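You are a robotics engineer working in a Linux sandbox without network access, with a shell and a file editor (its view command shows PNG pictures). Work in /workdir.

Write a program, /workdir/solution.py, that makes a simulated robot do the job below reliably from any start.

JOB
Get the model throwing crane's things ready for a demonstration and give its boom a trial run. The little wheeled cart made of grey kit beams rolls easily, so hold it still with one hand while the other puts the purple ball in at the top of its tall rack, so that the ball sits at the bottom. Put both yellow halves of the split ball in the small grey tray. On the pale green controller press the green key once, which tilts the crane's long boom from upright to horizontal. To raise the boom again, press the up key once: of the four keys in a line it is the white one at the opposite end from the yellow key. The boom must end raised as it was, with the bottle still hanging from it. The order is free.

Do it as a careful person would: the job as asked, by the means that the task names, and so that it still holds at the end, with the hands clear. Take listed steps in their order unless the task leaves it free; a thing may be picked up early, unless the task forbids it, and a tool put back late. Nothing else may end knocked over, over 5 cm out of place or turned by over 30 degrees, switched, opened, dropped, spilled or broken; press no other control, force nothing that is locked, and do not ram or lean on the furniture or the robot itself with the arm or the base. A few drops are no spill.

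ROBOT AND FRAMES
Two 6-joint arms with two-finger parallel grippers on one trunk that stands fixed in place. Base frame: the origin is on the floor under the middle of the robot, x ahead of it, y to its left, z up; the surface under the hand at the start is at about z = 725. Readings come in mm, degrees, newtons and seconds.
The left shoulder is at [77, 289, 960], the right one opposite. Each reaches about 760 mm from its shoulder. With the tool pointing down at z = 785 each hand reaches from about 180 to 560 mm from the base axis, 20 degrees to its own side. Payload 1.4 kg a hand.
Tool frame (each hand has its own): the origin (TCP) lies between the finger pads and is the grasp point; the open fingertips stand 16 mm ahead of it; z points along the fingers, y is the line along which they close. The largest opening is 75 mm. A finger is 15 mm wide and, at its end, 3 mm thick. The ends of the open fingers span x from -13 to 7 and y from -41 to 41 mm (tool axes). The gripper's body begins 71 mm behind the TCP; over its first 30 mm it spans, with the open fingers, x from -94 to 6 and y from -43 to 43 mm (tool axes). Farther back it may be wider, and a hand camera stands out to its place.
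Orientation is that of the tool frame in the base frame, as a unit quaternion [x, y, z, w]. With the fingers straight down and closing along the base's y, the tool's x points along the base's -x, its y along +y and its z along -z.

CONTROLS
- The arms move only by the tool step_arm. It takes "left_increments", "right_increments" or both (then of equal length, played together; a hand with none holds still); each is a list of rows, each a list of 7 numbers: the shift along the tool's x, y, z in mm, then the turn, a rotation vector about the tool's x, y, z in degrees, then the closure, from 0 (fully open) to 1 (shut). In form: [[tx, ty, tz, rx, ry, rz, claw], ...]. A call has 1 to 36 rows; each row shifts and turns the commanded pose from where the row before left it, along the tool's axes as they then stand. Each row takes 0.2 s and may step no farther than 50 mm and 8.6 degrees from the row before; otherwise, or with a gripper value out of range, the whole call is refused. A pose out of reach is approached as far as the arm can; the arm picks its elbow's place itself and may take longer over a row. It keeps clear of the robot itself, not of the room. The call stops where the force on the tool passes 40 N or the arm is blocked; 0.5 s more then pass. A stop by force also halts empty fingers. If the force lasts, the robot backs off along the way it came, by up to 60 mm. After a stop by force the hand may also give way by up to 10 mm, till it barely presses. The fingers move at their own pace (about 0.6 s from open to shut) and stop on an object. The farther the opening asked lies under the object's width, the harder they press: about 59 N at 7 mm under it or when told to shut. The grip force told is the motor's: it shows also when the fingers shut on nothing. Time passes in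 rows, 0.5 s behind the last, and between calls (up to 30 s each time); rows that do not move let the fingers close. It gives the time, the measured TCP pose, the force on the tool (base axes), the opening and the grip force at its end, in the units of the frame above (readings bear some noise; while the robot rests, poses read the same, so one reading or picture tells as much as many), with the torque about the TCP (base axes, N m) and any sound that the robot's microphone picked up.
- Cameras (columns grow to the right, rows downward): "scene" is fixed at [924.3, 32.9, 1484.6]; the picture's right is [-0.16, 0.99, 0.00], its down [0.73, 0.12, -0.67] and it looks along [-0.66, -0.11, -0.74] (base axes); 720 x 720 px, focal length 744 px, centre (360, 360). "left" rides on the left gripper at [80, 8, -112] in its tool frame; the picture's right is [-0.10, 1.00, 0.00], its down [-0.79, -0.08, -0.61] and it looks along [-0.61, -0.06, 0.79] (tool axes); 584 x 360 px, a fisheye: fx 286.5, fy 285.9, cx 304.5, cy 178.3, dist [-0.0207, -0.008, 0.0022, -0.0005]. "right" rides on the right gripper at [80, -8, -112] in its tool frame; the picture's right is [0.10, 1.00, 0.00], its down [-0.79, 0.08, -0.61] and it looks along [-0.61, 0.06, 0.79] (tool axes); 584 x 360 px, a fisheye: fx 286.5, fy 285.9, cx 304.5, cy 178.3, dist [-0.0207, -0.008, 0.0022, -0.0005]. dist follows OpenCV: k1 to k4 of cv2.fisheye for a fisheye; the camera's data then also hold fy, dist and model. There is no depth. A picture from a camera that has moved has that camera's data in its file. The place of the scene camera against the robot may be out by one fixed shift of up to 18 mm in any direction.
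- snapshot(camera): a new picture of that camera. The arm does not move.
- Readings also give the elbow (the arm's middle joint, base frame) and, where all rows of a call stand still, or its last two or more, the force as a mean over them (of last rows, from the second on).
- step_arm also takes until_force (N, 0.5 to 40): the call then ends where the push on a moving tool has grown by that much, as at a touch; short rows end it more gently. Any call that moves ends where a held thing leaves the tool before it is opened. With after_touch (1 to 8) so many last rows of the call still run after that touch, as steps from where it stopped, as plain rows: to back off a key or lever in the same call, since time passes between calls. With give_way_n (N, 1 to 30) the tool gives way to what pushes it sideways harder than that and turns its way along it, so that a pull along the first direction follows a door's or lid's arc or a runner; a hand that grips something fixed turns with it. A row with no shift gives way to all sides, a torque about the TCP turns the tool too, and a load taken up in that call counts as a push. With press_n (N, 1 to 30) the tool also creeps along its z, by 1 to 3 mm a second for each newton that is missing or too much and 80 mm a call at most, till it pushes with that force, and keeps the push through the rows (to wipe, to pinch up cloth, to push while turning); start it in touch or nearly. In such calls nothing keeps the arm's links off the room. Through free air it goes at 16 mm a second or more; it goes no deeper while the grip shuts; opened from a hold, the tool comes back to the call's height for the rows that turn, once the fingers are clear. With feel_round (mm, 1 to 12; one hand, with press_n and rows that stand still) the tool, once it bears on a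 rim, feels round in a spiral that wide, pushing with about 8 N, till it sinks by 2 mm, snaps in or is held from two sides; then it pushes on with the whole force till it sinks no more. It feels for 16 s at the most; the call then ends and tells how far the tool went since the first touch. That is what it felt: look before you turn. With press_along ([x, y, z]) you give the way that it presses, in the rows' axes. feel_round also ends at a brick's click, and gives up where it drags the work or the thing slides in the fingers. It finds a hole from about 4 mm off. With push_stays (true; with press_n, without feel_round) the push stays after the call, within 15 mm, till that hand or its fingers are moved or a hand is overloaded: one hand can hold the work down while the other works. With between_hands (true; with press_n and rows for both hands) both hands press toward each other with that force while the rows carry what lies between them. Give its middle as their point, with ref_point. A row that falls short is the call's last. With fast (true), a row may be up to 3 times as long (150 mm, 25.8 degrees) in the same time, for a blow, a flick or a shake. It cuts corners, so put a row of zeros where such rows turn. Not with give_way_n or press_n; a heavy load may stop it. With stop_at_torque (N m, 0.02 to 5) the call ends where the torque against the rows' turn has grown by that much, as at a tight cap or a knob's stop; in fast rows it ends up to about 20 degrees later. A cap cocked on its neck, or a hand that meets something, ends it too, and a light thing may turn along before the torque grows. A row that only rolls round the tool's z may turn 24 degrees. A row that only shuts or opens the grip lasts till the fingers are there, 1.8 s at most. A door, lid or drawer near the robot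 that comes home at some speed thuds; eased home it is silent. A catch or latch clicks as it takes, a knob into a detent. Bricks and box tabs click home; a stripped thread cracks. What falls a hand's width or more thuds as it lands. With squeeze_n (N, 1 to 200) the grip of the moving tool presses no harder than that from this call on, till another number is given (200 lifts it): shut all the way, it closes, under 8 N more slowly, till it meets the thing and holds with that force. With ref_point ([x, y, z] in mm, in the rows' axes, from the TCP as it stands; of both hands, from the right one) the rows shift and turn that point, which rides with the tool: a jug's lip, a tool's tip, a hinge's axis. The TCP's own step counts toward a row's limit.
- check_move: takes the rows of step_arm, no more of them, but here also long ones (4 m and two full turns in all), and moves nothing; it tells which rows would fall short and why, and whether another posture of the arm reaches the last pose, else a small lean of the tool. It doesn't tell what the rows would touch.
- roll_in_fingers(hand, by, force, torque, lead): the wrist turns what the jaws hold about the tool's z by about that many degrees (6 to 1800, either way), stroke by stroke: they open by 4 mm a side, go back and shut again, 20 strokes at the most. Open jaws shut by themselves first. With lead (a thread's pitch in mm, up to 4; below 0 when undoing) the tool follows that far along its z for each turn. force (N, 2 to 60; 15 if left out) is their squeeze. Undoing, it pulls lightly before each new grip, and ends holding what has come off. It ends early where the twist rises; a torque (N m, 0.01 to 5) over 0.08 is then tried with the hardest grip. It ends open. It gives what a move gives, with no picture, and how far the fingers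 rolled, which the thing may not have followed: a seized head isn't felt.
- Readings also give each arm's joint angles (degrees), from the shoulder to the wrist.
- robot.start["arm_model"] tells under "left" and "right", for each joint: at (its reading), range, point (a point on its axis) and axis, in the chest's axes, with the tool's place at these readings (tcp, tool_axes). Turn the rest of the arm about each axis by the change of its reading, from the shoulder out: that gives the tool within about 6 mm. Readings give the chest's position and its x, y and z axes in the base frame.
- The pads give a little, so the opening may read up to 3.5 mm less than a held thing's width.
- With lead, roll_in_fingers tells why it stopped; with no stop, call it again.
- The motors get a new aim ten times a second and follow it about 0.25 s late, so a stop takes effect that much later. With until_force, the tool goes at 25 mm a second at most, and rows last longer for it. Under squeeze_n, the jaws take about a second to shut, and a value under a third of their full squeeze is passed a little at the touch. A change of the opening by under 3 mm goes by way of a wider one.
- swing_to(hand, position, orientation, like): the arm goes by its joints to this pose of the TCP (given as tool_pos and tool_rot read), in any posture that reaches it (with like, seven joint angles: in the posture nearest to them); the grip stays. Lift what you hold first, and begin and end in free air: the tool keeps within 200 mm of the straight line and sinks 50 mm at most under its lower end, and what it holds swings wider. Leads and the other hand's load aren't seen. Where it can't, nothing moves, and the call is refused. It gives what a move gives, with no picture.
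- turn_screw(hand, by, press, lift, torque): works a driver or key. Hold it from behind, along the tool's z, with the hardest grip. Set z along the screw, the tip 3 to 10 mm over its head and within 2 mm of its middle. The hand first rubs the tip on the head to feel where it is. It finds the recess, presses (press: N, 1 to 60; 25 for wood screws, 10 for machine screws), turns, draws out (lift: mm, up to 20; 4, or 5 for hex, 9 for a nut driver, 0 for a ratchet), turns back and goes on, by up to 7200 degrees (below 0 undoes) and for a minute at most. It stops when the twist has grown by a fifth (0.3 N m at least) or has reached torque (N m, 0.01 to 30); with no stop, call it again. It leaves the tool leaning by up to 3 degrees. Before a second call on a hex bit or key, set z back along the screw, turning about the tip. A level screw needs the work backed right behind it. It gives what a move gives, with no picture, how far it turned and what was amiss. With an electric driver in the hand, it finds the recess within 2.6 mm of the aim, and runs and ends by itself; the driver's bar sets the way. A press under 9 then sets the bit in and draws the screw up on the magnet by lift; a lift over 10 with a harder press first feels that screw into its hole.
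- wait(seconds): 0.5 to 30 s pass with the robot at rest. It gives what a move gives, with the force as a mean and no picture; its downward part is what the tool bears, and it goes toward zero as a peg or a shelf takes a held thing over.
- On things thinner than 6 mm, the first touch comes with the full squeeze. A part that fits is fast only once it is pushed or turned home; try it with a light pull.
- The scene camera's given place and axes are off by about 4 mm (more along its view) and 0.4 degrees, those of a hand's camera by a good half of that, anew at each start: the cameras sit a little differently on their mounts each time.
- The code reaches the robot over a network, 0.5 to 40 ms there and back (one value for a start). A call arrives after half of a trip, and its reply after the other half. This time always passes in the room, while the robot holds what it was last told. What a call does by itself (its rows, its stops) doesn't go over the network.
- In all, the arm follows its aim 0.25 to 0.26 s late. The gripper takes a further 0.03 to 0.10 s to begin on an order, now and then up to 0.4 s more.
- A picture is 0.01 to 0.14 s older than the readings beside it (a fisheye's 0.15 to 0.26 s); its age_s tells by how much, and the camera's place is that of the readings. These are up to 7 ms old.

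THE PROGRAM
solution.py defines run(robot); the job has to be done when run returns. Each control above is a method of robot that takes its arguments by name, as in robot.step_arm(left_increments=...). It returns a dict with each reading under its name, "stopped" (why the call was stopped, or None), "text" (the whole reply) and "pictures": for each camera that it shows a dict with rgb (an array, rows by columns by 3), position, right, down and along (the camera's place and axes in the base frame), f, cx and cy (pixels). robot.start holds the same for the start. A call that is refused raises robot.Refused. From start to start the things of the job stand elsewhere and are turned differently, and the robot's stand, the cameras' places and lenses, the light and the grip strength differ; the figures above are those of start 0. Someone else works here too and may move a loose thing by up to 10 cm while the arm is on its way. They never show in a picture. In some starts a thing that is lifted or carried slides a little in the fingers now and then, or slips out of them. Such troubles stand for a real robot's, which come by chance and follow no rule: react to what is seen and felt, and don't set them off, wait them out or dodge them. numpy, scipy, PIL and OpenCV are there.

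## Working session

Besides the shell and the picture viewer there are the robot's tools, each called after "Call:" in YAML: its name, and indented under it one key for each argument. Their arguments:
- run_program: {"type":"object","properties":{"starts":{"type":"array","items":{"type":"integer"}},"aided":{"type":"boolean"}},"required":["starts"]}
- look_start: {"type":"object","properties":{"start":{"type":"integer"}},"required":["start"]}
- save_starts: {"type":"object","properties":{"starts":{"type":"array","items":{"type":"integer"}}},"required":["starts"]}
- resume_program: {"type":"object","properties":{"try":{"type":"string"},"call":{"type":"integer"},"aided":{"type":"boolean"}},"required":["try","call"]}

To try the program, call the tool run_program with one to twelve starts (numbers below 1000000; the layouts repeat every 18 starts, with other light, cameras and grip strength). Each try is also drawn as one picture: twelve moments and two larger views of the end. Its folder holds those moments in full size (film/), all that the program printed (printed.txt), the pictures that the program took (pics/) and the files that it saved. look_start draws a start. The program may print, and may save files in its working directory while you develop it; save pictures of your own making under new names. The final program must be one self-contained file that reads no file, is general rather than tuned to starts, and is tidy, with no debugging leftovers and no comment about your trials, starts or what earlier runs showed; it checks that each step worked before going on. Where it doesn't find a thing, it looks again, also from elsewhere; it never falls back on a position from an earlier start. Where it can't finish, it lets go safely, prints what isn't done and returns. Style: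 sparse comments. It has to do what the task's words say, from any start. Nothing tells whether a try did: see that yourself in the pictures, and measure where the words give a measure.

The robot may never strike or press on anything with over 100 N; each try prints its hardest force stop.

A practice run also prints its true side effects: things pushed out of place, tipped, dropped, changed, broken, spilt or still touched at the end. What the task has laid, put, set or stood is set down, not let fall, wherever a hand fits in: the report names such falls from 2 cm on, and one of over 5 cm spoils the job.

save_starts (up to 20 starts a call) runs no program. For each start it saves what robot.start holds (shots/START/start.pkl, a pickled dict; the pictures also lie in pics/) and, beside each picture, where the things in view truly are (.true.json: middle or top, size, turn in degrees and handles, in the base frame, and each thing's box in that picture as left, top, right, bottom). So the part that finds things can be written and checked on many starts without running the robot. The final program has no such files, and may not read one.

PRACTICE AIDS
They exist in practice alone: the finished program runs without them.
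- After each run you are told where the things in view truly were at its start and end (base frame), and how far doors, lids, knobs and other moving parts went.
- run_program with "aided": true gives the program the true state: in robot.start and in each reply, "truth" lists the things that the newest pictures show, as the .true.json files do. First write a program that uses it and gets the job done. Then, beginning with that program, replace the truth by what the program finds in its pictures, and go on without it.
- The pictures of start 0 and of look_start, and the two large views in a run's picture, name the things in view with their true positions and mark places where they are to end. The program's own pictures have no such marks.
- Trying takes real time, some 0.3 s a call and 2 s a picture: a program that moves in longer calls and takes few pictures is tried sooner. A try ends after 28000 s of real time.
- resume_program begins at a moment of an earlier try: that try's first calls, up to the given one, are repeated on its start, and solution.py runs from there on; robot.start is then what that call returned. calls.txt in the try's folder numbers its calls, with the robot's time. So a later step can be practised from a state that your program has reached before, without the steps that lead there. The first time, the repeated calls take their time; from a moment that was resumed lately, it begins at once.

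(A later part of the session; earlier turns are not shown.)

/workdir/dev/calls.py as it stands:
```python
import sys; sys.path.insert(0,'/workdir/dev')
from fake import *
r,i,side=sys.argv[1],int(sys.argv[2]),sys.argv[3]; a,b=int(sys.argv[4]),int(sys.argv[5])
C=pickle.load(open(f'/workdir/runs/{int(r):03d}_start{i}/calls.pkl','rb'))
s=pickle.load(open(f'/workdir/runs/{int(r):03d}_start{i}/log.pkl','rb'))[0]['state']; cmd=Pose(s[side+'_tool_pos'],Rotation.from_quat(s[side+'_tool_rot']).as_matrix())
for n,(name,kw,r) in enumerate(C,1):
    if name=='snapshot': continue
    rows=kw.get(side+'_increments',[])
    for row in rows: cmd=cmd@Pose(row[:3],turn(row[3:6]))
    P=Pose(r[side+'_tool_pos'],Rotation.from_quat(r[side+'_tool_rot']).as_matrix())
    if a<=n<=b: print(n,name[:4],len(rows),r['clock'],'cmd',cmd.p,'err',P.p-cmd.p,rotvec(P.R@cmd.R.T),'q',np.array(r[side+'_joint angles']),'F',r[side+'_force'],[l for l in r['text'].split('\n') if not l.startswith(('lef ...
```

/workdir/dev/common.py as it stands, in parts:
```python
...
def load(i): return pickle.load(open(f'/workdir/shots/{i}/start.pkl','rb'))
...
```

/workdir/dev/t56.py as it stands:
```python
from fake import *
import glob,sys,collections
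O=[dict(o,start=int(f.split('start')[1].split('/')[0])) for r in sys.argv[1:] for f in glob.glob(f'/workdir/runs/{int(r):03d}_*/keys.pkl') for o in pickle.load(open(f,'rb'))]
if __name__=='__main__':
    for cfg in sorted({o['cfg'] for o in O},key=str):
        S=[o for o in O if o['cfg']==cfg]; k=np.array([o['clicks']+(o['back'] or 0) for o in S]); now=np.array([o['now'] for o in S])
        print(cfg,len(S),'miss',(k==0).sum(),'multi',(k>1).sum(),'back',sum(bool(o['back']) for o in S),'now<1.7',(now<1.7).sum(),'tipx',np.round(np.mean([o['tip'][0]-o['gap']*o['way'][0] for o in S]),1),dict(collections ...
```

Call:
run_program:
  starts: [313,306,307,312,303,304]
  aided: true

```text
start 313: the program ran to its end; ended at 2606 s after 764 calls; force stops 0; side effects: none; picture: runs/030_start313/film.png
truly, at the start (base frame, mm): ball cart middle [341.0, -168.0, 834.0], turned -122.0 degrees; plastic ball middle [519.0, -266.0, 751.0], turned 3.0 degrees; cart ball rack top [330.0, -168.0, 770.0], turned -122.0 degrees; half of a split ball middle [515.0, 120.0, 738.0], turned -113.0 degrees; grey scrap tray top [404.0, 61.0, 728.0], turned -21.0 degrees; half of a split ball middle [488.0, -107.0, 738.0], turned 11.0 degrees; level key middle [604.0, -6.0, 770.0], slid to -0.0 (shut 0.0, open 2.0); up key middle [617.0, 17.0, 770.0], slid to -0.0 (shut 0.0, open 2.0); ball gate middle [304.0, -149.0, 781.0], turned to 0.0 degrees (shut 0.0, open 95.0); cart lamp key middle [388.0, -198.0, 796.0], slid to -0.0 (shut 0.0, open 2.0); scrap tray middle [404.0, 61.0, 742.0], turned -21.0 degrees; cart wheel middle [335.0, -244.0, 753.0], turned to 0.0 degrees (shut 0.0, open 360.0); cart front wheel middle [252.0, -175.0, 736.0], turned to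 0.0 degrees (shut 0.0, open 360.0); cart wheel middle [406.0, -130.0, 753.0], turned to 0.0 degrees (shut 0.0, open 360.0); cart front wheel middle [309.0, -85.0, 736.0], turned to 0.0 degrees (shut 0.0, open 360.0); angle sensor cable middle [551.0, 147.0, 810.0]
truly, at the end (base frame, mm): ball cart middle [341.0, -168.0, 834.0], turned -122.0 degrees; plastic ball middle [519.0, -266.0, 751.0], turned 3.0 degrees; cart ball rack top [330.0, -168.0, 770.0], turned -122.0 degrees; half of a split ball middle [515.0, 120.0, 738.0], turned -113.0 degrees; grey scrap tray top [404.0, 61.0, 728.0], turned -21.0 degrees; half of a split ball middle [488.0, -107.0, 738.0], turned 11.0 degrees; level key middle [607.0, -4.0, 770.0], slid to -0.0 (shut 0.0, open 2.0); up key middle [620.0, 19.0, 770.0], slid to -0.0 (shut 0.0, open 2.0); winch string middle [716.0, 116.0, 946.0]; controller power key middle [648.0, 3.0, 770.0], slid to -0.0 (shut 0.0, open 2.0); arm key middle [594.0, -27.0, 770.0], slid to -0.0 (shut 0.0, open 2.0); throw key middle [581.0, -50.0, 770.0], slid to -0.0 (shut 0.0, open 2.0); crane controller middle [610.0, -23.0, 747.0], turned -120.0 degrees; boom catch middle [738.0, 62.0, 787.0], turned to -0.0 degrees (shut 0.0, open 20.0); winch motor pinion middle [647.0, 133.0, 775.0], turned to -3.8 degrees (shut 0.0, open 360.0); angle sensor cable middle [553.0, 148.0, 811.0]
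truly, parts that move: level key slides from 0 (shut) to 2 (open) mm: -0 at the start, -0 to 2 on the way, -0 at the end; up key slides from 0 (shut) to 2 (open) mm: -0 at the start, -0 to 2 on the way, -0 at the end; ball gate turns from 0 (shut) to 95 (open) degrees: 0 at the start, 0 to 0 on the way, 0 at the end; cart lamp key slides from 0 (shut) to 2 (open) mm: -0 at the start, -0 to -0 on the way, -0 at the end; cart wheel turns from 0 (shut) to 360 (open) degrees: 0 at the start, 0 to 0 on the way, 0 at the end; cart front wheel turns from 0 (shut) to 360 (open) degrees: 0 at the start, 0 to 0 on the way, 0 at the end; cart wheel turns from 0 (shut) to 360 (open) degrees: 0 at the start, 0 to 0 on the way, 0 at the end; cart front wheel turns from 0 (shut) to 360 (open) degrees: 0 at the start, 0 to 0 on the way, 0 at the end
8 -1.8]
     sight controller 0.89 [ -0.2 -17.5  16.1] [-2.9 -4.7 -1.7]
     sight controller 0.89 [ -0.1 -17.8  15.8] [-2.8 -4.7 -1.8]
194
real 3117

start 306: the program ran to its end; ended at 2601 s after 744 calls; force stops 0; side effects: none; picture: runs/030_start306/film.png
truly, at the start (base frame, mm): ball cart middle [323.0, -133.0, 834.0], turned -87.0 degrees; plastic ball middle [499.0, -235.0, 751.0], turned -77.0 degrees; cart ball rack top [315.0, -140.0, 770.0], turned -87.0 degrees; half of a split ball middle [525.0, 155.0, 738.0], turned -55.0 degrees; grey scrap tray top [431.0, 78.0, 728.0], turned -135.0 degrees; half of a split ball middle [502.0, -35.0, 738.0], turned -135.0 degrees; level key middle [640.0, 30.0, 770.0], slid to -0.0 (shut 0.0, open 2.0); up key middle [652.0, 52.0, 770.0], slid to -0.0 (shut 0.0, open 2.0); cart lamp key middle [379.0, -131.0, 796.0], slid to -0.0 (shut 0.0, open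 2.0); ball gate middle [282.0, -139.0, 781.0], turned to 0.0 degrees (shut 0.0, open 95.0); cart wheel middle [362.0, -198.0, 753.0], turned to 0.0 degrees (shut 0.0, open 360.0); cart wheel middle [355.0, -65.0, 753.0], turned to 0.0 degrees (shut 0.0, open 360.0); cart front wheel middle [254.0, -190.0, 736.0], turned to 0.0 degrees (shut 0.0, open 360.0); scrap tray middle [431.0, 78.0, 742.0], turned -135.0 degrees; cart front wheel middle [249.0, -83.0, 736.0], turned to 0.0 degrees (shut 0.0, open 360.0); printer front flap middle [279.0, -456.0, 935.0], turned to -0.0 degrees (shut 0.0, open 88.0)
truly, at the end (base frame, mm): ball cart middle [323.0, -133.0, 834.0], turned -87.0 degrees; plastic ball middle [499.0, -235.0, 751.0], turned -77.0 degrees; cart ball rack top [315.0, -140.0, 770.0], turned -87.0 degrees; half of a split ball middle [525.0, 155.0, 738.0], turned -55.0 degrees; grey scrap tray top [431.0, 78.0, 728.0], turned -135.0 degrees; half of a split ball middle [502.0, -35.0, 738.0], turned -135.0 degrees; level key middle [643.0, 32.0, 770.0], slid to -0.0 (shut 0.0, open 2.0); up key middle [656.0, 54.0, 770.0], slid to -0.0 (shut 0.0, open 2.0); arm key middle [630.0, 8.0, 770.0], slid to -0.0 (shut 0.0, open 2.0); throw key middle [617.0, -15.0, 770.0], slid to -0.0 (shut 0.0, open 2.0); crane controller middle [646.0, 13.0, 747.0], turned -119.0 degrees; controller power key middle [684.0, 38.0, 770.0], slid to -0.0 (shut 0.0, open 2.0); winch motor cable middle [627.0, 153.0, 744.0]; angle sensor cable middle [589.0, 184.0, 811.0]; winch motor pinion middle [682.0, 169.0, 775.0], turned to -3.8 degrees (shut 0.0, open 360.0); catch motor cable middle [698.0, -71.0, 731.0]
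truly, parts that move: level key slides from 0 (shut) to 2 (open) mm: -0 at the start, -0 to 2 on the way, -0 at the end; up key slides from 0 (shut) to 2 (open) mm: -0 at the start, -0 to 2 on the way, -0 at the end; cart lamp key slides from 0 (shut) to 2 (open) mm: -0 at the start, -0 to -0 on the way, -0 at the end; ball gate turns from 0 (shut) to 95 (open) degrees: 0 at the start, 0 to 0 on the way, 0 at the end; cart wheel turns from 0 (shut) to 360 (open) degrees: 0 at the start, 0 to 0 on the way, 0 at the end; cart wheel turns from 0 (shut) to 360 (open) degrees: 0 at the start, 0 to 0 on the way, 0 at the end; cart front wheel turns from 0 (shut) to 360 (open) degrees: 0 at the start, 0 to 0 on the way, 0 at the end; cart front wheel turns from 0 (shut) to 360 (open) degrees: 0 at the start, 0 to 0 on the way, 0 at the end
    raise Trouble(f"the {self.side} arm stopped short: {stopped or 'out of reach'}")
core.Trouble: the left arm stopped short: out of reach
real 3116

start 307: the program ran to its end; ended at 2179 s after 625 calls; force stops 0; side effects: none; picture: runs/030_start307/film.png
truly, at the start (base frame, mm): ball cart middle [424.0, -144.0, 834.0], turned -105.0 degrees; plastic ball middle [589.0, -303.0, 751.0], turned 25.0 degrees; cart ball rack top [414.0, -147.0, 770.0], turned -105.0 degrees; half of a split ball middle [550.0, 150.0, 738.0], turned 45.0 degrees; grey scrap tray top [483.0, 53.0, 728.0], turned -69.0 degrees; half of a split ball middle [551.0, -88.0, 738.0], turned 39.0 degrees; level key middle [675.0, -6.0, 770.0], slid to -0.0 (shut 0.0, open 2.0); up key middle [687.0, 17.0, 770.0], slid to -0.0 (shut 0.0, open 2.0); ball gate middle [384.0, -136.0, 781.0], turned to 0.0 degrees (shut 0.0,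 open 95.0); cart front wheel middle [341.0, -177.0, 736.0], turned to 0.0 degrees (shut 0.0, open 360.0); scrap tray middle [483.0, 53.0, 742.0], turned -69.0 degrees; cart lamp key middle [479.0, -158.0, 796.0], slid to -0.0 (shut 0.0, open 2.0); cart front wheel middle [369.0, -74.0, 736.0], turned to 0.0 degrees (shut 0.0, open 360.0); cart wheel middle [441.0, -218.0, 753.0], turned to 0.0 degrees (shut 0.0, open 360.0); printer front flap middle [315.0, -491.0, 935.0], turned to -0.0 degrees (shut 0.0, open 88.0); cart wheel middle [476.0, -88.0, 753.0], turned to 0.0 degrees (shut 0.0, open 360.0)
truly, at the end (base frame, mm): ball cart middle [424.0, -144.0, 834.0], turned -105.0 degrees; plastic ball middle [589.0, -303.0, 751.0], turned 25.0 degrees; cart ball rack top [414.0, -147.0, 770.0], turned -105.0 degrees; half of a split ball middle [550.0, 150.0, 738.0], turned 45.0 degrees; grey scrap tray top [483.0, 53.0, 728.0], turned -69.0 degrees; half of a split ball middle [551.0, -88.0, 738.0], turned 39.0 degrees; level key middle [675.0, -5.0, 770.0], slid to -0.0 (shut 0.0, open 2.0); up key middle [687.0, 17.0, 770.0], slid to -0.0 (shut 0.0, open 2.0); printer front flap middle [315.0, -491.0, 935.0], turned to -0.0 degrees (shut 0.0, open 88.0); ball gate middle [384.0, -136.0, 781.0], turned to 0.0 degrees (shut 0.0, open 95.0); cart front wheel middle [341.0, -177.0, 736.0], turned to 0.0 degrees (shut 0.0, open 360.0); cart wheel middle [441.0, -218.0, 753.0], turned to 0.0 degrees (shut 0.0, open 360.0); cart lamp key middle [479.0, -158.0, 796.0], slid to -0.0 (shut 0.0, open 2.0); cart front wheel middle [369.0, -74.0, 736.0], turned to 0.0 degrees (shut 0.0, open 360.0); cart wheel middle [476.0, -88.0, 753.0], turned to 0.0 degrees (shut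 0.0, open 360.0); printer paper drawer middle [408.0, -541.0, 776.0], slid to 0.0 (shut 0.0, open 310.0)
truly, parts that move: level key slides from 0 (shut) to 2 (open) mm: -0 at the start, -0 to 2 on the way, -0 at the end; up key slides from 0 (shut) to 2 (open) mm: -0 at the start, -0 to 2 on the way, -0 at the end; ball gate turns from 0 (shut) to 95 (open) degrees: 0 at the start, 0 to 0 on the way, 0 at the end; cart front wheel turns from 0 (shut) to 360 (open) degrees: 0 at the start, 0 to 0 on the way, 0 at the end; cart lamp key slides from 0 (shut) to 2 (open) mm: -0 at the start, -0 to -0 on the way, -0 at the end; cart front wheel turns from 0 (shut) to 360 (open) degrees: 0 at the start, 0 to 0 on the way, 0 at the end; cart wheel turns from 0 (shut) to 360 (open) degrees: 0 at the start, 0 to 0 on the way, 0 at the end; printer front flap turns from 0 (shut) to 88 (open) degrees: -0 at the start, -0 to -0 on the way, -0 at the end
    raise Trouble(f"the {self.side} arm stopped short: {stopped or 'out of reach'}")
core.Trouble: the left arm stopped short: out of reach
real 2655

start 312: the program ran to its end; ended at 2729 s after 797 calls; force stops 0; side effects: none; picture: runs/030_start312/film.png
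truly, at the start (base frame, mm): ball cart middle [389.0, -38.0, 834.0], turned -105.0 degrees; plastic ball middle [532.0, -138.0, 751.0], turned -172.0 degrees; cart ball rack top [379.0, -41.0, 770.0], turned -105.0 degrees; half of a split ball middle [534.0, 231.0, 738.0], turned -139.0 degrees; grey scrap tray top [434.0, 171.0, 728.0], turned 41.0 degrees; half of a split ball middle [502.0, 35.0, 738.0], turned -135.0 degrees; level key middle [639.0, 100.0, 770.0], slid to -0.0 (shut 0.0, open 2.0); up key middle [652.0, 123.0, 770.0], slid to -0.0 (shut 0.0, open 2.0); ball gate middle [348.0, -30.0, 781.0], turned to 0.0 degrees (shut 0.0, open 95.0); cart lamp key middle [443.0, -52.0, 796.0], slid to -0.0 (shut 0.0, open 2.0); cart wheel middle [406.0, -112.0, 753.0], turned to 0.0 degrees (shut 0.0, open 360.0); cart front wheel middle [306.0, -71.0, 736.0], turned to 0.0 degrees (shut 0.0, open 360.0); cart front wheel middle [334.0, 33.0, 736.0], turned to 0.0 degrees (shut 0.0, open 360.0); cart wheel middle [440.0, 18.0, 753.0], turned to 0.0 degrees (shut 0.0, open 360.0); printer front flap middle [280.0, -385.0, 935.0], turned to -0.0 degrees (shut 0.0, open 88.0); scrap tray middle [434.0, 171.0, 742.0], turned 41.0 degrees
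truly, at the end (base frame, mm): ball cart middle [389.0, -38.0, 834.0], turned -105.0 degrees; plastic ball middle [532.0, -138.0, 751.0], turned -172.0 degrees; cart ball rack top [379.0, -41.0, 770.0], turned -105.0 degrees; half of a split ball middle [534.0, 231.0, 738.0], turned -139.0 degrees; grey scrap tray top [434.0, 171.0, 728.0], turned 41.0 degrees; half of a split ball middle [502.0, 35.0, 738.0], turned -135.0 degrees; level key middle [643.0, 103.0, 770.0], slid to -0.0 (shut 0.0, open 2.0); up key middle [656.0, 126.0, 770.0], slid to -0.0 (shut 0.0, open 2.0); controller power key middle [683.0, 110.0, 770.0], slid to -0.0 (shut 0.0, open 2.0); arm key middle [630.0, 79.0, 770.0], slid to -0.0 (shut 0.0, open 2.0); throw key middle [617.0, 57.0, 770.0], slid to -0.0 (shut 0.0, open 2.0); crane controller middle [646.0, 84.0, 747.0], turned -119.0 degrees; angle sensor cable middle [588.0, 255.0, 811.0]; winch motor pinion middle [682.0, 240.0, 775.0], turned to -3.9 degrees (shut 0.0, open 360.0); winch motor cable middle [627.0, 224.0, 744.0]; boom catch middle [773.0, 168.0, 787.0], turned to -0.0 degrees (shut 0.0, open 20.0)
truly, parts that move: level key slides from 0 (shut) to 2 (open) mm: -0 at the start, -0 to 2 on the way, -0 at the end; up key slides from 0 (shut) to 2 (open) mm: -0 at the start, -0 to 2 on the way, -0 at the end; ball gate turns from 0 (shut) to 95 (open) degrees: 0 at the start, 0 to 0 on the way, 0 at the end; cart lamp key slides from 0 (shut) to 2 (open) mm: -0 at the start, -0 to -0 on the way, -0 at the end; cart wheel turns from 0 (shut) to 360 (open) degrees: 0 at the start, 0 to 0 on the way, 0 at the end; cart front wheel turns from 0 (shut) to 360 (open) degrees: 0 at the start, 0 to 0 on the way, 0 at the end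; cart front wheel turns from 0 (shut) to 360 (open) degrees: 0 at the start, 0 to 0 on the way, 0 at the end; cart wheel turns from 0 (shut) to 360 (open) degrees: 0 at the start, 0 to 0 on the way, 0 at the end
.7 751.1]1 in
     sight controller 0.91 [11.   6.8 14.4] [ 0.3 -4.3  2.1]
     sight controller 0.91 [10.8  3.4 14.4] [ 0.2 -4.1  1.9]
206
real 3092

start 303: the program ran to its end; ended at 2710 s after 780 calls; force stops 0; side effects: none; picture: runs/030_start303/film.png
truly, at the start (base frame, mm): ball cart middle [362.0, -216.0, 834.0], turned -118.0 degrees; plastic ball middle [518.0, -301.0, 751.0], turned 158.0 degrees; cart ball rack top [352.0, -217.0, 770.0], turned -118.0 degrees; half of a split ball middle [498.0, 123.0, 738.0], turned 9.0 degrees; grey scrap tray top [445.0, -4.0, 728.0], turned -42.0 degrees; half of a split ball middle [502.0, -106.0, 738.0], turned -135.0 degrees; level key middle [640.0, -41.0, 770.0], slid to -0.0 (shut 0.0, open 2.0); up key middle [652.0, -18.0, 770.0], slid to -0.0 (shut 0.0, open 2.0); ball gate middle [325.0, -199.0, 781.0], turned to 0.0 degrees (shut 0.0, open 95.0); cart lamp key middle [412.0, -243.0, 796.0], slid to -0.0 (shut 0.0, open 2.0); cart wheel middle [362.0, -292.0, 753.0], turned to 0.0 degrees (shut 0.0, open 360.0); cart front wheel middle [274.0, -229.0, 736.0], turned to 0.0 degrees (shut 0.0, open 360.0); cart wheel middle [425.0, -174.0, 753.0], turned to 0.0 degrees (shut 0.0, open 360.0); cart front wheel middle [325.0, -135.0, 736.0], turned to 0.0 degrees (shut 0.0, open 360.0); scrap tray middle [445.0, -4.0, 742.0], turned -42.0 degrees; printer front flap middle [279.0, -527.0, 935.0], turned to -0.0 degrees (shut 0.0, open 88.0)
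truly, at the end (base frame, mm): ball cart middle [362.0, -216.0, 834.0], turned -118.0 degrees; plastic ball middle [518.0, -301.0, 751.0], turned 158.0 degrees; cart ball rack top [352.0, -217.0, 770.0], turned -118.0 degrees; half of a split ball middle [498.0, 123.0, 738.0], turned 9.0 degrees; grey scrap tray top [445.0, -4.0, 728.0], turned -42.0 degrees; half of a split ball middle [502.0, -106.0, 738.0], turned -135.0 degrees; level key middle [642.0, -40.0, 770.0], slid to -0.0 (shut 0.0, open 2.0); up key middle [655.0, -17.0, 770.0], slid to -0.0 (shut 0.0, open 2.0); arm key middle [629.0, -63.0, 770.0], slid to -0.0 (shut 0.0, open 2.0); throw key middle [616.0, -86.0, 770.0], slid to -0.0 (shut 0.0, open 2.0); controller power key middle [683.0, -33.0, 770.0], slid to -0.0 (shut 0.0, open 2.0); crane controller middle [645.0, -59.0, 747.0], turned -119.0 degrees; angle sensor cable middle [588.0, 113.0, 811.0]; winch motor cable middle [627.0, 82.0, 744.0]; winch motor pinion middle [682.0, 98.0, 775.0], turned to -3.8 degrees (shut 0.0, open 360.0); boom catch middle [773.0, 27.0, 787.0], turned to -0.0 degrees (shut 0.0, open 20.0)
truly, parts that move: level key slides from 0 (shut) to 2 (open) mm: -0 at the start, -0 to 2 on the way, -0 at the end; up key slides from 0 (shut) to 2 (open) mm: -0 at the start, -0 to 2 on the way, -0 at the end; ball gate turns from 0 (shut) to 95 (open) degrees: 0 at the start, 0 to 0 on the way, 0 at the end; cart lamp key slides from 0 (shut) to 2 (open) mm: -0 at the start, -0 to -0 on the way, -0 at the end; cart wheel turns from 0 (shut) to 360 (open) degrees: 0 at the start, 0 to 0 on the way, 0 at the end; cart front wheel turns from 0 (shut) to 360 (open) degrees: 0 at the start, 0 to 0 on the way, 0 at the end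; cart wheel turns from 0 (shut) to 360 (open) degrees: 0 at the start, 0 to 0 on the way, 0 at the end; cart front wheel turns from 0 (shut) to 360 (open) degrees: 0 at the start, 0 to 0 on the way, 0 at the end
.1 -5.4  3.3]
     sight controller 0.88 [ 7.6 -7.4 24.8] [-5.4 -5.4  3.5]
     sight controller 0.88 [ 7.2 -7.4 24.3] [-5.2 -5.3  3.5]
209
real 3112

start 304: the program ran to its end; ended at 2355 s after 692 calls; force stops 0; side effects: none; picture: runs/030_start304/film.png
truly, at the start (base frame, mm): ball cart middle [389.0, -108.0, 834.0], turned -105.0 degrees; plastic ball middle [547.0, -298.0, 751.0], turned 109.0 degrees; cart ball rack top [379.0, -112.0, 770.0], turned -105.0 degrees; half of a split ball middle [532.0, 178.0, 738.0], turned 44.0 degrees; grey scrap tray top [431.0, 78.0, 728.0], turned -135.0 degrees; half of a split ball middle [502.0, -35.0, 738.0], turned -135.0 degrees; level key middle [640.0, 30.0, 770.0], slid to -0.0 (shut 0.0, open 2.0); up key middle [652.0, 52.0, 770.0], slid to -0.0 (shut 0.0, open 2.0); ball gate middle [348.0, -101.0, 781.0], turned to 0.0 degrees (shut 0.0, open 95.0); cart lamp key middle [443.0, -123.0, 796.0], slid to -0.0 (shut 0.0, open 2.0); cart wheel middle [406.0, -182.0, 753.0], turned to 0.0 degrees (shut 0.0, open 360.0); cart front wheel middle [306.0, -142.0, 736.0], turned to 0.0 degrees (shut 0.0, open 360.0); printer front flap middle [279.0, -456.0, 935.0], turned to -0.0 degrees (shut 0.0, open 88.0); scrap tray middle [431.0, 78.0, 742.0], turned -135.0 degrees; cart wheel middle [440.0, -53.0, 753.0], turned to 0.0 degrees (shut 0.0, open 360.0); cart front wheel middle [334.0, -38.0, 736.0], turned to 0.0 degrees (shut 0.0, open 360.0)
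truly, at the end (base frame, mm): ball cart middle [389.0, -108.0, 834.0], turned -105.0 degrees; plastic ball middle [547.0, -298.0, 751.0], turned 109.0 degrees; cart ball rack top [379.0, -112.0, 770.0], turned -105.0 degrees; half of a split ball middle [532.0, 178.0, 738.0], turned 44.0 degrees; grey scrap tray top [431.0, 78.0, 728.0], turned -135.0 degrees; half of a split ball middle [502.0, -35.0, 738.0], turned -135.0 degrees; level key middle [642.0, 31.0, 770.0], slid to -0.0 (shut 0.0, open 2.0); up key middle [654.0, 53.0, 770.0], slid to -0.0 (shut 0.0, open 2.0); printer front flap middle [279.0, -456.0, 935.0], turned to -0.0 degrees (shut 0.0, open 88.0); ball gate middle [348.0, -101.0, 781.0], turned to 0.0 degrees (shut 0.0, open 95.0); cart front wheel middle [306.0, -142.0, 736.0], turned to 0.0 degrees (shut 0.0, open 360.0); cart wheel middle [406.0, -182.0, 753.0], turned to 0.0 degrees (shut 0.0, open 360.0); cart lamp key middle [443.0, -123.0, 796.0], slid to -0.0 (shut 0.0, open 2.0); cart front wheel middle [334.0, -38.0, 736.0], turned to 0.0 degrees (shut 0.0, open 360.0); cart wheel middle [440.0, -53.0, 753.0], turned to 0.0 degrees (shut 0.0, open 360.0); printer paper drawer middle [373.0, -506.0, 776.0], slid to 0.0 (shut 0.0, open 310.0)
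truly, parts that move: level key slides from 0 (shut) to 2 (open) mm: -0 at the start, -0 to 2 on the way, -0 at the end; up key slides from 0 (shut) to 2 (open) mm: -0 at the start, -0 to 2 on the way, -0 at the end; ball gate turns from 0 (shut) to 95 (open) degrees: 0 at the start, 0 to 0 on the way, 0 at the end; cart lamp key slides from 0 (shut) to 2 (open) mm: -0 at the start, -0 to -0 on the way, -0 at the end; cart wheel turns from 0 (shut) to 360 (open) degrees: 0 at the start, 0 to 0 on the way, 0 at the end; cart front wheel turns from 0 (shut) to 360 (open) degrees: 0 at the start, 0 to 0 on the way, 0 at the end; printer front flap turns from 0 (shut) to 88 (open) degrees: -0 at the start, -0 to -0 on the way, -0 at the end; cart wheel turns from 0 (shut) to 360 (open) degrees: 0 at the start, 0 to 0 on the way, 0 at the end
    raise Trouble(f"the {self.side} arm stopped short: {stopped or 'out of reach'}")
core.Trouble: the left arm stopped short: out of reach
real 2793
```

```bash
cd /workdir/dev; python t56.py 30; grep -c "pre click" ../runs/030*/out.txt; tail -qn2 ../runs/030*/out.txt
```

```text
(0.85, 2, 24) 142 miss 0 multi 10 back 3 now<1.7 0 tipx 0.1 {313: 1, 306: 4, 303: 2, 312: 3}
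(0.85, 3.2, 24) 142 miss 0 multi 25 back 5 now<1.7 0 tipx -0.0 {313: 5, 306: 10, 303: 2, 312: 6, 304: 2}
(1.3, 2, 24) 143 miss 0 multi 13 back 4 now<1.7 1 tipx 0.1 {313: 5, 306: 5, 312: 2, 307: 1}
(1.3, 3.2, 24) 142 miss 0 multi 12 back 2 now<1.7 1 tipx -0.0 {313: 1, 306: 6, 303: 1, 312: 2, 304: 2}
(2.0, 2, 24) 143 miss 0 multi 8 back 8 now<1.7 0 tipx 0.2 {306: 2, 303: 1, 304: 5}
(2.0, 3.2, 24) 141 miss 0 multi 7 back 1 now<1.7 1 tipx 0.1 {313: 1, 306: 3, 303: 2, 312: 1}
(3.0, 2, 24) 142 miss 0 multi 3 back 2 now<1.7 3 tipx 0.3 {313: 1, 306: 1, 303: 1}
(3.0, 3.2, 24) 142 miss 0 multi 4 back 3 now<1.7 0 tipx 0.0 {313: 1, 306: 2, 303: 1}
../runs/030_start303/out.txt:0
../runs/030_start304/out.txt:0
../runs/030_start306/out.txt:0
../runs/030_start307/out.txt:0
../runs/030_start312/out.txt:0
../runs/030_start313/out.txt:0
209
real 3112
core.Trouble: the left arm stopped short: out of reach
real 2793
core.Trouble: the left arm stopped short: out of reach
real 3116
core.Trouble: the left arm stopped short: out of reach
real 2655
206
real 3092
194
real 3117
```

```bash
cd /workdir/dev; cat > t57.py <<'E'
from t56 import *
M=[o for o in O if o['clicks']>1]; B=[o for o in O if o['back']]
print(len(O),len(M),len(B), collections.Counter(o['clicks'] for o in M), collections.Counter(o['back'] for o in B))
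for cfg in sorted({o['cfg'] for o in O},key=str):
    S=[o for o in O if o['cfg']==cfg]; print(cfg,len(S),'stroke multi',sum(o['clicks']>1 for o in S),'back',sum(bool(o['back']) for o in S))
def feat(o): return dict(gap=o['gap'],ax=o['aside'][0],ay=o['aside'][1],lag=o['lag'],dsh=o['dq'][1],del_=o['dq'][2],dwr=o['dq'][3],d5=o['dq'][4],tipx=o['tip'][0]-o['gap']*o['way'][0],tipy=o['tip'][1],over=-o['tip'][2]+o['gap']*o['way'][2],elb=o['q'][2],wr=o['q'][3],key=o['key'],now=o['now'])
F=[feat(o) for o in O]; m=np.array([o['clicks']>1 for o in O]); b=np.array([bool(o['back']) for o in O])
for k in F[0]:
    x=np.array([f[k] for f in F]); qs=np.quantile(x,[0,.2,.4,.6,.8,1]); idx=np.clip(np.searchsorted(qs,x,'right')-1,0,4)
    print(k.ljust(5),qs,'multi',[int(m[idx==j].sum()) for j in range(5)],'back',[int(b[idx==j].sum()) for j in range(5)])
for s in sorted({o['start'] for o in O}):
    for k in (0,1):
        S=[o for o in O if o['start']==s and o['key']==k]; print(s,k,len(S),sum(o['clicks']>1 for o in S),sum(bool(o['back']) for o in S),np.mean([o['q'] for o in S],0),np.mean([o['way'] for o in S],0)*10)
E
python t57.py 30; for s in 306 307 304; do grep -A1 "line.*x10" ../runs/030_start$s/out.txt | tail -1; python - <<E
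import pickle
C=pickle.load(open('/workdir/runs/030_start$s/calls.pkl','rb'))
print([l for l in C[-2][2]['text'].split('\n') if 'reach' in l or 'left_joint a' in l], len(C[-2][1]['left_increments']))
E
done
```

```text
1137 54 28 Counter({2: 52, 3: 2}) Counter({1: 28})
(0.85, 2, 24) 142 stroke multi 7 back 3
(0.85, 3.2, 24) 142 stroke multi 20 back 5
(1.3, 2, 24) 143 stroke multi 9 back 4
(1.3, 3.2, 24) 142 stroke multi 10 back 2
(2.0, 2, 24) 143 stroke multi 0 back 8
(2.0, 3.2, 24) 141 stroke multi 6 back 1
(3.0, 2, 24) 142 stroke multi 1 back 2
(3.0, 3.2, 24) 142 stroke multi 1 back 3
gap   [ 1.5  7.9  9.6 11.1 12.7 16. ] multi [11, 7, 12, 13, 11] back [5, 7, 4, 6, 6]
ax    [-1.3 -0.5 -0.2  0.2  0.6  1.3] multi [12, 14, 8, 11, 9] back [4, 6, 5, 6, 7]
ay    [-3.8 -0.6 -0.1  0.3  0.8  3. ] multi [11, 8, 15, 13, 7] back [15, 5, 4, 2, 2]
lag   [-15.2  -1.7   9.6  19.1  28.8  59.9] multi [14, 6, 13, 15, 6] back [2, 7, 7, 5, 7]
dsh   [0.2 0.6 0.7 0.9 1.1 1.8] multi [12, 4, 13, 15, 10] back [0, 1, 6, 10, 11]
del_  [-1.3  0.1  0.4  0.7  1.   2.4] multi [6, 15, 13, 3, 17] back [12, 10, 2, 3, 1]
dwr   [-1.9 -0.8 -0.5 -0.1  0.2  1.6] multi [6, 8, 14, 14, 12] back [1, 1, 8, 5, 13]
d5    [-0.5  0.   0.1  0.2  0.4  1.4] multi [8, 8, 8, 12, 18] back [1, 8, 3, 10, 6]
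tipx  [-1.9 -0.5 -0.1  0.3  0.7  2.5] multi [23, 10, 9, 7, 5] back [7, 5, 4, 6, 6]
tipy  [-1.7  0.6  1.1  1.4  2.   4.3] multi [8, 9, 12, 10, 15] back [4, 6, 7, 7, 4]
over  [-0.4  2.   2.4  2.8  3.4  4.4] multi [2, 4, 9, 19, 20] back [5, 1, 10, 5, 7]
elb   [48.8 55.4 59.3 61.3 63.6 70.5] multi [32, 14, 5, 1, 2] back [4, 3, 7, 7, 7]
wr    [-19.5   5.5  10.6  16.7  24.4  32.5] multi [1, 3, 2, 32, 16] back [4, 7, 9, 7, 1]
key   [0. 0. 0. 1. 1. 1.] multi [0, 0, 37, 0, 17] back [0, 0, 16, 0, 12]
now   [1.2 2.  2.  2.  2.  2. ] multi [0, 0, 0, 0, 54] back [1, 0, 0, 0, 27]
303 0 112 0 6 [ 38.6  66.2  60.    5.4 101.9 -79.5] [-3.9  1.2 -9.1]
303 1 97 3 1 [ 37.2  68.3  55.5   8.8 105.5 -76. ] [-3.7  1.6 -9.1]
304 0 112 2 2 [ 31.8  62.6  63.8  13.1  98.5 -78.8] [-4.5  1.  -8.9]
304 1 56 0 5 [ 30.3  63.2  64.6   9.3 102.3 -74.5] [-4.3  1.4 -8.9]
306 0 112 20 4 [ 31.5  64.   56.9  21.4  96.8 -80.1] [-4.3  1.2 -8.9]
306 1 80 8 1 [ 30.   65.   56.2  19.8 100.4 -76.6] [-4.1  1.6 -9. ]
307 0 112 1 0 [ 32.2  67.3  61.9  -1.   94.9 -88. ] [-4.   0.4 -9.2]
307 1 56 0 0 [ 34.3  71.9  64.3 -18.5 112.2 -80.1] [-3.4  1.6 -9.3]
312 0 112 7 0 [ 26.3  63.   57.4  28.9  99.9 -80.2] [-4.7  0.8 -8.8]
312 1 94 6 1 [ 25.7  65.3  55.4  26.6 107.3 -73.5] [-4.5  1.5 -8.8]
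313 0 112 7 4 [ 37.2  62.3  61.3  18.6 101.1 -73.6] [-4.4  1.5 -8.9]
313 1 82 0 4 [ 36.   62.   64.9  11.9 106.3 -69.2] [-4.2  1.9 -8.9]
['left_joint angles: [31.4, 70.9, 0.0, 19.3, 51.0, 92.5, -84.4]', 'left hand out of reach, approached as far as the arm can: row 1 (row 1: the arm is stretched; short by 7.0 mm and 1.0 degrees)'] 26
['left_joint angles: [46.2, -13.6, 0.0, 96.3, 87.3, 105.0, 43.0]', 'left hand out of reach, approached as far as the arm can: row 1 (row 1: joint 4 at its end (1 is at the shoulder); short by 29.0 mm and 2.0 degrees)'] 29
['left_joint angles: [54.9, -23.1, 0.0, 106.8, 87.6, 105.3, 58.9]', 'left hand out of reach, approached as far as the arm can: row 2 (row 2: joint 4 at its end (1 is at the shoulder); short by 28.0 mm and 1.0 degrees)'] 27
```

```bash
cd /workdir/dev; python calls.py 30 306 left 1 800 | awk 'NR%45==5' | cut -c1-150; python calls.py 30 306 left 14 34 | cut -c1-150; python - <<'E'
from t56 import *
E
cat > t58.py <<'E'
from t56 import *
for v in (.85,1.3,2.,3.):
    for lo,hi in((-30,5),(5,12),(12,17),(17,24),(24,40)):
        S=[o for o in O if o['cfg'][0]==v and lo<=o['q'][3]<hi]; print(f"{sum(o['clicks']>1 for o in S)}+{sum(bool(o['back']) for o in S)}/{len(S)}",end='  ')
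    print(v)
E
python t58.py 30
```

```text
8 step 6 55.7 cmd [619.9  20.2 882.9] err [-0.9 -2.3  5. ] [-0.4 -0.6  0.1] q [ 33.3  57.2   0.   52.1  34.1  99.9 -76.7] F [-7.2, 4.9, 0.3] []
57 step 15 223.1 cmd [628.9  25.7 801.2] err [ 1.8 -5.1  7.3] [-0.8 -0.  -0.5] q [ 32.1  65.    0.   55.1  23.5  98.2 -77.8] F [-5.6, 3.3, 1.9] []
104 step 16 397.3 cmd [620.1  38.1 768.6] err [  9.3 -15.6  29.6] [-2.4 -3.1 -0.8] q [ 32.   65.8   0.   55.7  22.8  98.4 -78.3] F [-9.3, 4.9, 4.8] ['
151 step 16 555.2 cmd [617.6  40.3 766.7] err [ 12.1 -17.3  32. ] [-1.9 -2.2 -1.5] q [ 31.8  66.    0.   54.8  23.9  97.8 -79. ] F [-3.5, 2.7, 3.7] ['
198 step 15 716.0 cmd [630.5  35.3 794.8] err [  5.3 -14.5  19.2] [-0.9  0.4 -1.7] q [ 31.5  65.5   0.   52.5  25.5  96.9 -79. ] F [-0.1, -0.5, 1.5] [
249 step 11 882.0 cmd [659.2  51.7 841.1] err [ -2.3 -12.9  -7.6] [ 0.7  3.1 -2.1] q [ 30.1  64.7   0.   53.   20.7 100.9 -74.8] F [2.1, -2.1, -0.7] [
296 step 15 1053.4 cmd [647.5  62.8 795.9] err [ -2.4 -18.4  15.4] [-0.4  1.1 -2.8] q [ 30.2  65.6   0.   54.3  22.4 100.8 -75.5] F [-4.8, 2.6, 1.5] [
343 step 15 1211.3 cmd [643.6  64.2 791.2] err [  2.2 -20.3  18.2] [-0.1  1.  -3. ] q [ 30.2  66.    0.   53.9  22.4 100.8 -75.8] F [-2.2, 0.9, 0.8] [
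390 step 8 1384.5 cmd [661.4  54.6 835.6] err [ -0.5 -18.8   3.3] [ 1.4  1.9 -3.2] q [ 30.2  64.9   0.   52.   20.4 101.  -76.3] F [6.5, -5.1, -1.8] [
442 step 15 1554.7 cmd [631.6  42.7 789.5] err [  3.4 -19.1  19.4] [ 0.1  1.1 -3.4] q [ 31.4  63.5   0.   59.2  19.   96.9 -81. ] F [-8.6, 4.5, 2.5] [
489 step 11 1725.3 cmd [647.5  30.6 839.3] err [  2.9 -17.7   1.7] [ 1.6  3.  -4.1] q [ 31.3  63.1   0.   54.6  19.8  96.2 -81.3] F [-0.4, -0.2, -2.0]
536 step 10 1888.9 cmd [612.8  46.9 757.3] err [ 19.4 -20.3  41.7] [-1.7 -1.4 -4.9] q [ 31.   63.4   0.   61.2  17.6  95.7 -82.5] F [-5.0, 3.0, 4.9] [
583 step 15 2051.3 cmd [608.2  45.8 754.5] err [ 23.  -18.9  44.8] [-1.7 -1.4 -5.2] q [ 31.   62.9   0.   62.3  16.8  95.5 -82.9] F [1.5, -1.8, 4.5] [
630 step 9 2220.9 cmd [636.4  26.3 837.6] err [ 13.7 -12.2   6.1] [ 0.8  3.6 -6.1] q [ 30.6  62.    0.   55.9  19.6  93.8 -82.7] F [-0.4, 0.2, -1.1] [
680 step 15 2384.4 cmd [625.4  65.4 782.3] err [ 21.4 -18.9  26.9] [-0.4  1.2 -5.7] q [ 29.6  62.8   0.   62.2  13.8  99.3 -78.7] F [-4.4, 1.6, 2.4] [
727 step 15 2550.6 cmd [623.5  68.4 789. ] err [ 23.9 -22.6  22.6] [-0.2  0.5 -6.1] q [ 29.7  62.6   0.   62.6  13.3  99.4 -79.2] F [-1.7, 0.6, 1.9] [
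14 step 15 67.4 cmd [632.   22.4 802.8] err [ 2.6 -3.2 10.8] [-0.9 -0.8 -0. ] q [ 32.2  65.3   0.   53.7  23.7  98.9 -77.5] F [-2.1, 1.2, 1.2] []
16 step 18 72.0 cmd [617.6  31.5 771.2] err [10.9 -9.  27.4] [-2.2 -3.6 -0. ] q [ 32.3  66.2   0.   54.7  23.7  99.3 -77.6] F [-7.0, 4.1, 4.0] ['heard
17 step 11 74.7 cmd [647.6  12.6 850.9] err [ -3.7   0.4 -11.7] [ 0.6  1.3 -0.2] q [ 32.2  63.7   0.   53.1  22.3  98.8 -77.7] F [2.1, -0.8, -1.5] []
18 step 15 78.3 cmd [631.   23.1 800.9] err [ 2.5 -2.9 10.9] [-0.9 -1.  -0.2] q [ 32.1  64.9   0.   55.   22.8  98.8 -77.7] F [-2.5, 1.0, 1.8] []
19 step 36 86.0 cmd [618.2  31.2 770.3] err [11.7 -9.  28.4] [-2.  -3.2 -0. ] q [ 32.2  66.5   0.   54.2  23.7  99.2 -77.6] F [0.4, -1.0, 4.5] ['heard
20 step 12 88.9 cmd [648.8  11.7 854.4] err [ -0.3  -0.3 -10.5] [ 0.5  0.8 -0.1] q [ 32.1  64.4   0.   51.   23.1  99.  -77.7] F [5.9, -4.1, -1.0] []
21 step 15 92.5 cmd [632.2  22.3 804.3] err [ 4.2 -4.3 10.7] [-1.1 -0.9 -0.2] q [ 32.1  65.6   0.   52.8  24.2  98.6 -77.7] F [-0.2, -0.7, 0.9] []
22 step 8 94.6 cmd [646.1  13.6 852.8] err [ -1.1  -0.8 -11.3] [ 0.3  1.2 -0.2] q [ 32.1  63.5   0.   53.   22.4  98.5 -77.7] F [6.6, -4.4, -0.4] []
23 step 15 98.1 cmd [629.4  24.1 802.8] err [ 2.6 -3.2  7.1] [-0.9 -0.3 -0.4] q [ 32.   64.9   0.   55.1  23.2  98.4 -77.7] F [1.5, -2.3, 1.7] []
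24 step 10 100.7 cmd [616.8  32.2 774.7] err [11.  -9.2 23.9] [-2.2 -2.7 -0.4] q [ 32.1  65.7   0.   55.5  23.4  98.6 -77.8] F [0.0, -0.6, 4.6] ['hear
25 step 11 103.4 cmd [646.8  13.2 854.4] err [ -0.5   0.9 -10.8] [ 0.6  1.3 -0.2] q [ 32.   63.7   0.   52.1  23.2  98.7 -78. ] F [8.0, -5.2, -2.6] []
26 step 15 106.9 cmd [630.2  23.7 804.4] err [ 3.8 -2.8  9.8] [-0.9 -0.7 -0.3] q [ 32.   64.9   0.   54.4  23.5  98.7 -77.8] F [-1.3, -0.8, 0.9] []
27 step 36 114.7 cmd [615.6  33.  772.3] err [13.2 -8.9 26.3] [-2.  -3.1  0. ] q [ 32.1  66.2   0.   54.4  24.2  99.1 -77.8] F [-1.7, 0.8, 5.4] ['hear
28 step 11 117.4 cmd [645.2  13.9 850.3] err [ -1.    0.4 -14.4] [ 0.8  1.4 -0.3] q [ 32.1  63.9   0.   53.4  21.9  98.9 -77.9] F [3.4, -2.5, -1.3] []
29 step 15 121.0 cmd [628.5  24.4 800.2] err [ 4.7 -4.   9.7] [-0.9 -0.7 -0.1] q [ 32.1  65.2   0.   54.7  23.1  98.7 -77.6] F [-0.1, -0.3, 2.0] []
30 step 11 123.7 cmd [616.6  31.9 771.5] err [13.  -9.7 27. ] [-2.  -3.1 -0.2] q [ 32.2  66.    0.   55.3  22.8  99.  -77.7] F [-4.4, 3.0, 4.7] ['hear
31 step 11 126.4 cmd [644.3  14.4 848.7] err [ -1.8   0.7 -16.1] [ 1.   1.8 -0.2] q [ 32.1  63.9   0.   53.9  21.8  98.8 -77.9] F [-1.6, 0.1, -2.8] []
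32 step 15 130.0 cmd [627.6  24.9 798.6] err [ 3.  -2.8  5.4] [-0.6 -0.2 -0.2] q [ 32.1  65.3   0.   55.6  22.7  98.6 -77.7] F [-2.3, 0.5, 1.5] []
33 step 20 134.5 cmd [618.2  30.9 775.6] err [11.3 -8.4 23.5] [-1.7 -2.5 -0. ] q [ 32.2  65.8   0.   55.6  22.6  99.  -77.6] F [3.7, -3.6, 4.9] ['hear
34 step 11 137.2 cmd [646.4  13.  854.3] err [  0.2  -0.3 -11.2] [ 0.6  1.2 -0.1] q [ 32.1  64.2   0.   51.2  23.6  98.9 -77.7] F [5.4, -3.3, -0.6] []
0+2/51  2+0/68  1+2/52  13+3/52  11+1/61  0.85
1+0/51  0+2/75  0+4/45  11+0/54  7+0/60  1.3
0+0/50  1+6/75  1+1/51  1+1/47  3+1/61  2.0
0+0/50  0+2/73  0+1/50  2+2/51  0+0/60  3.0
```

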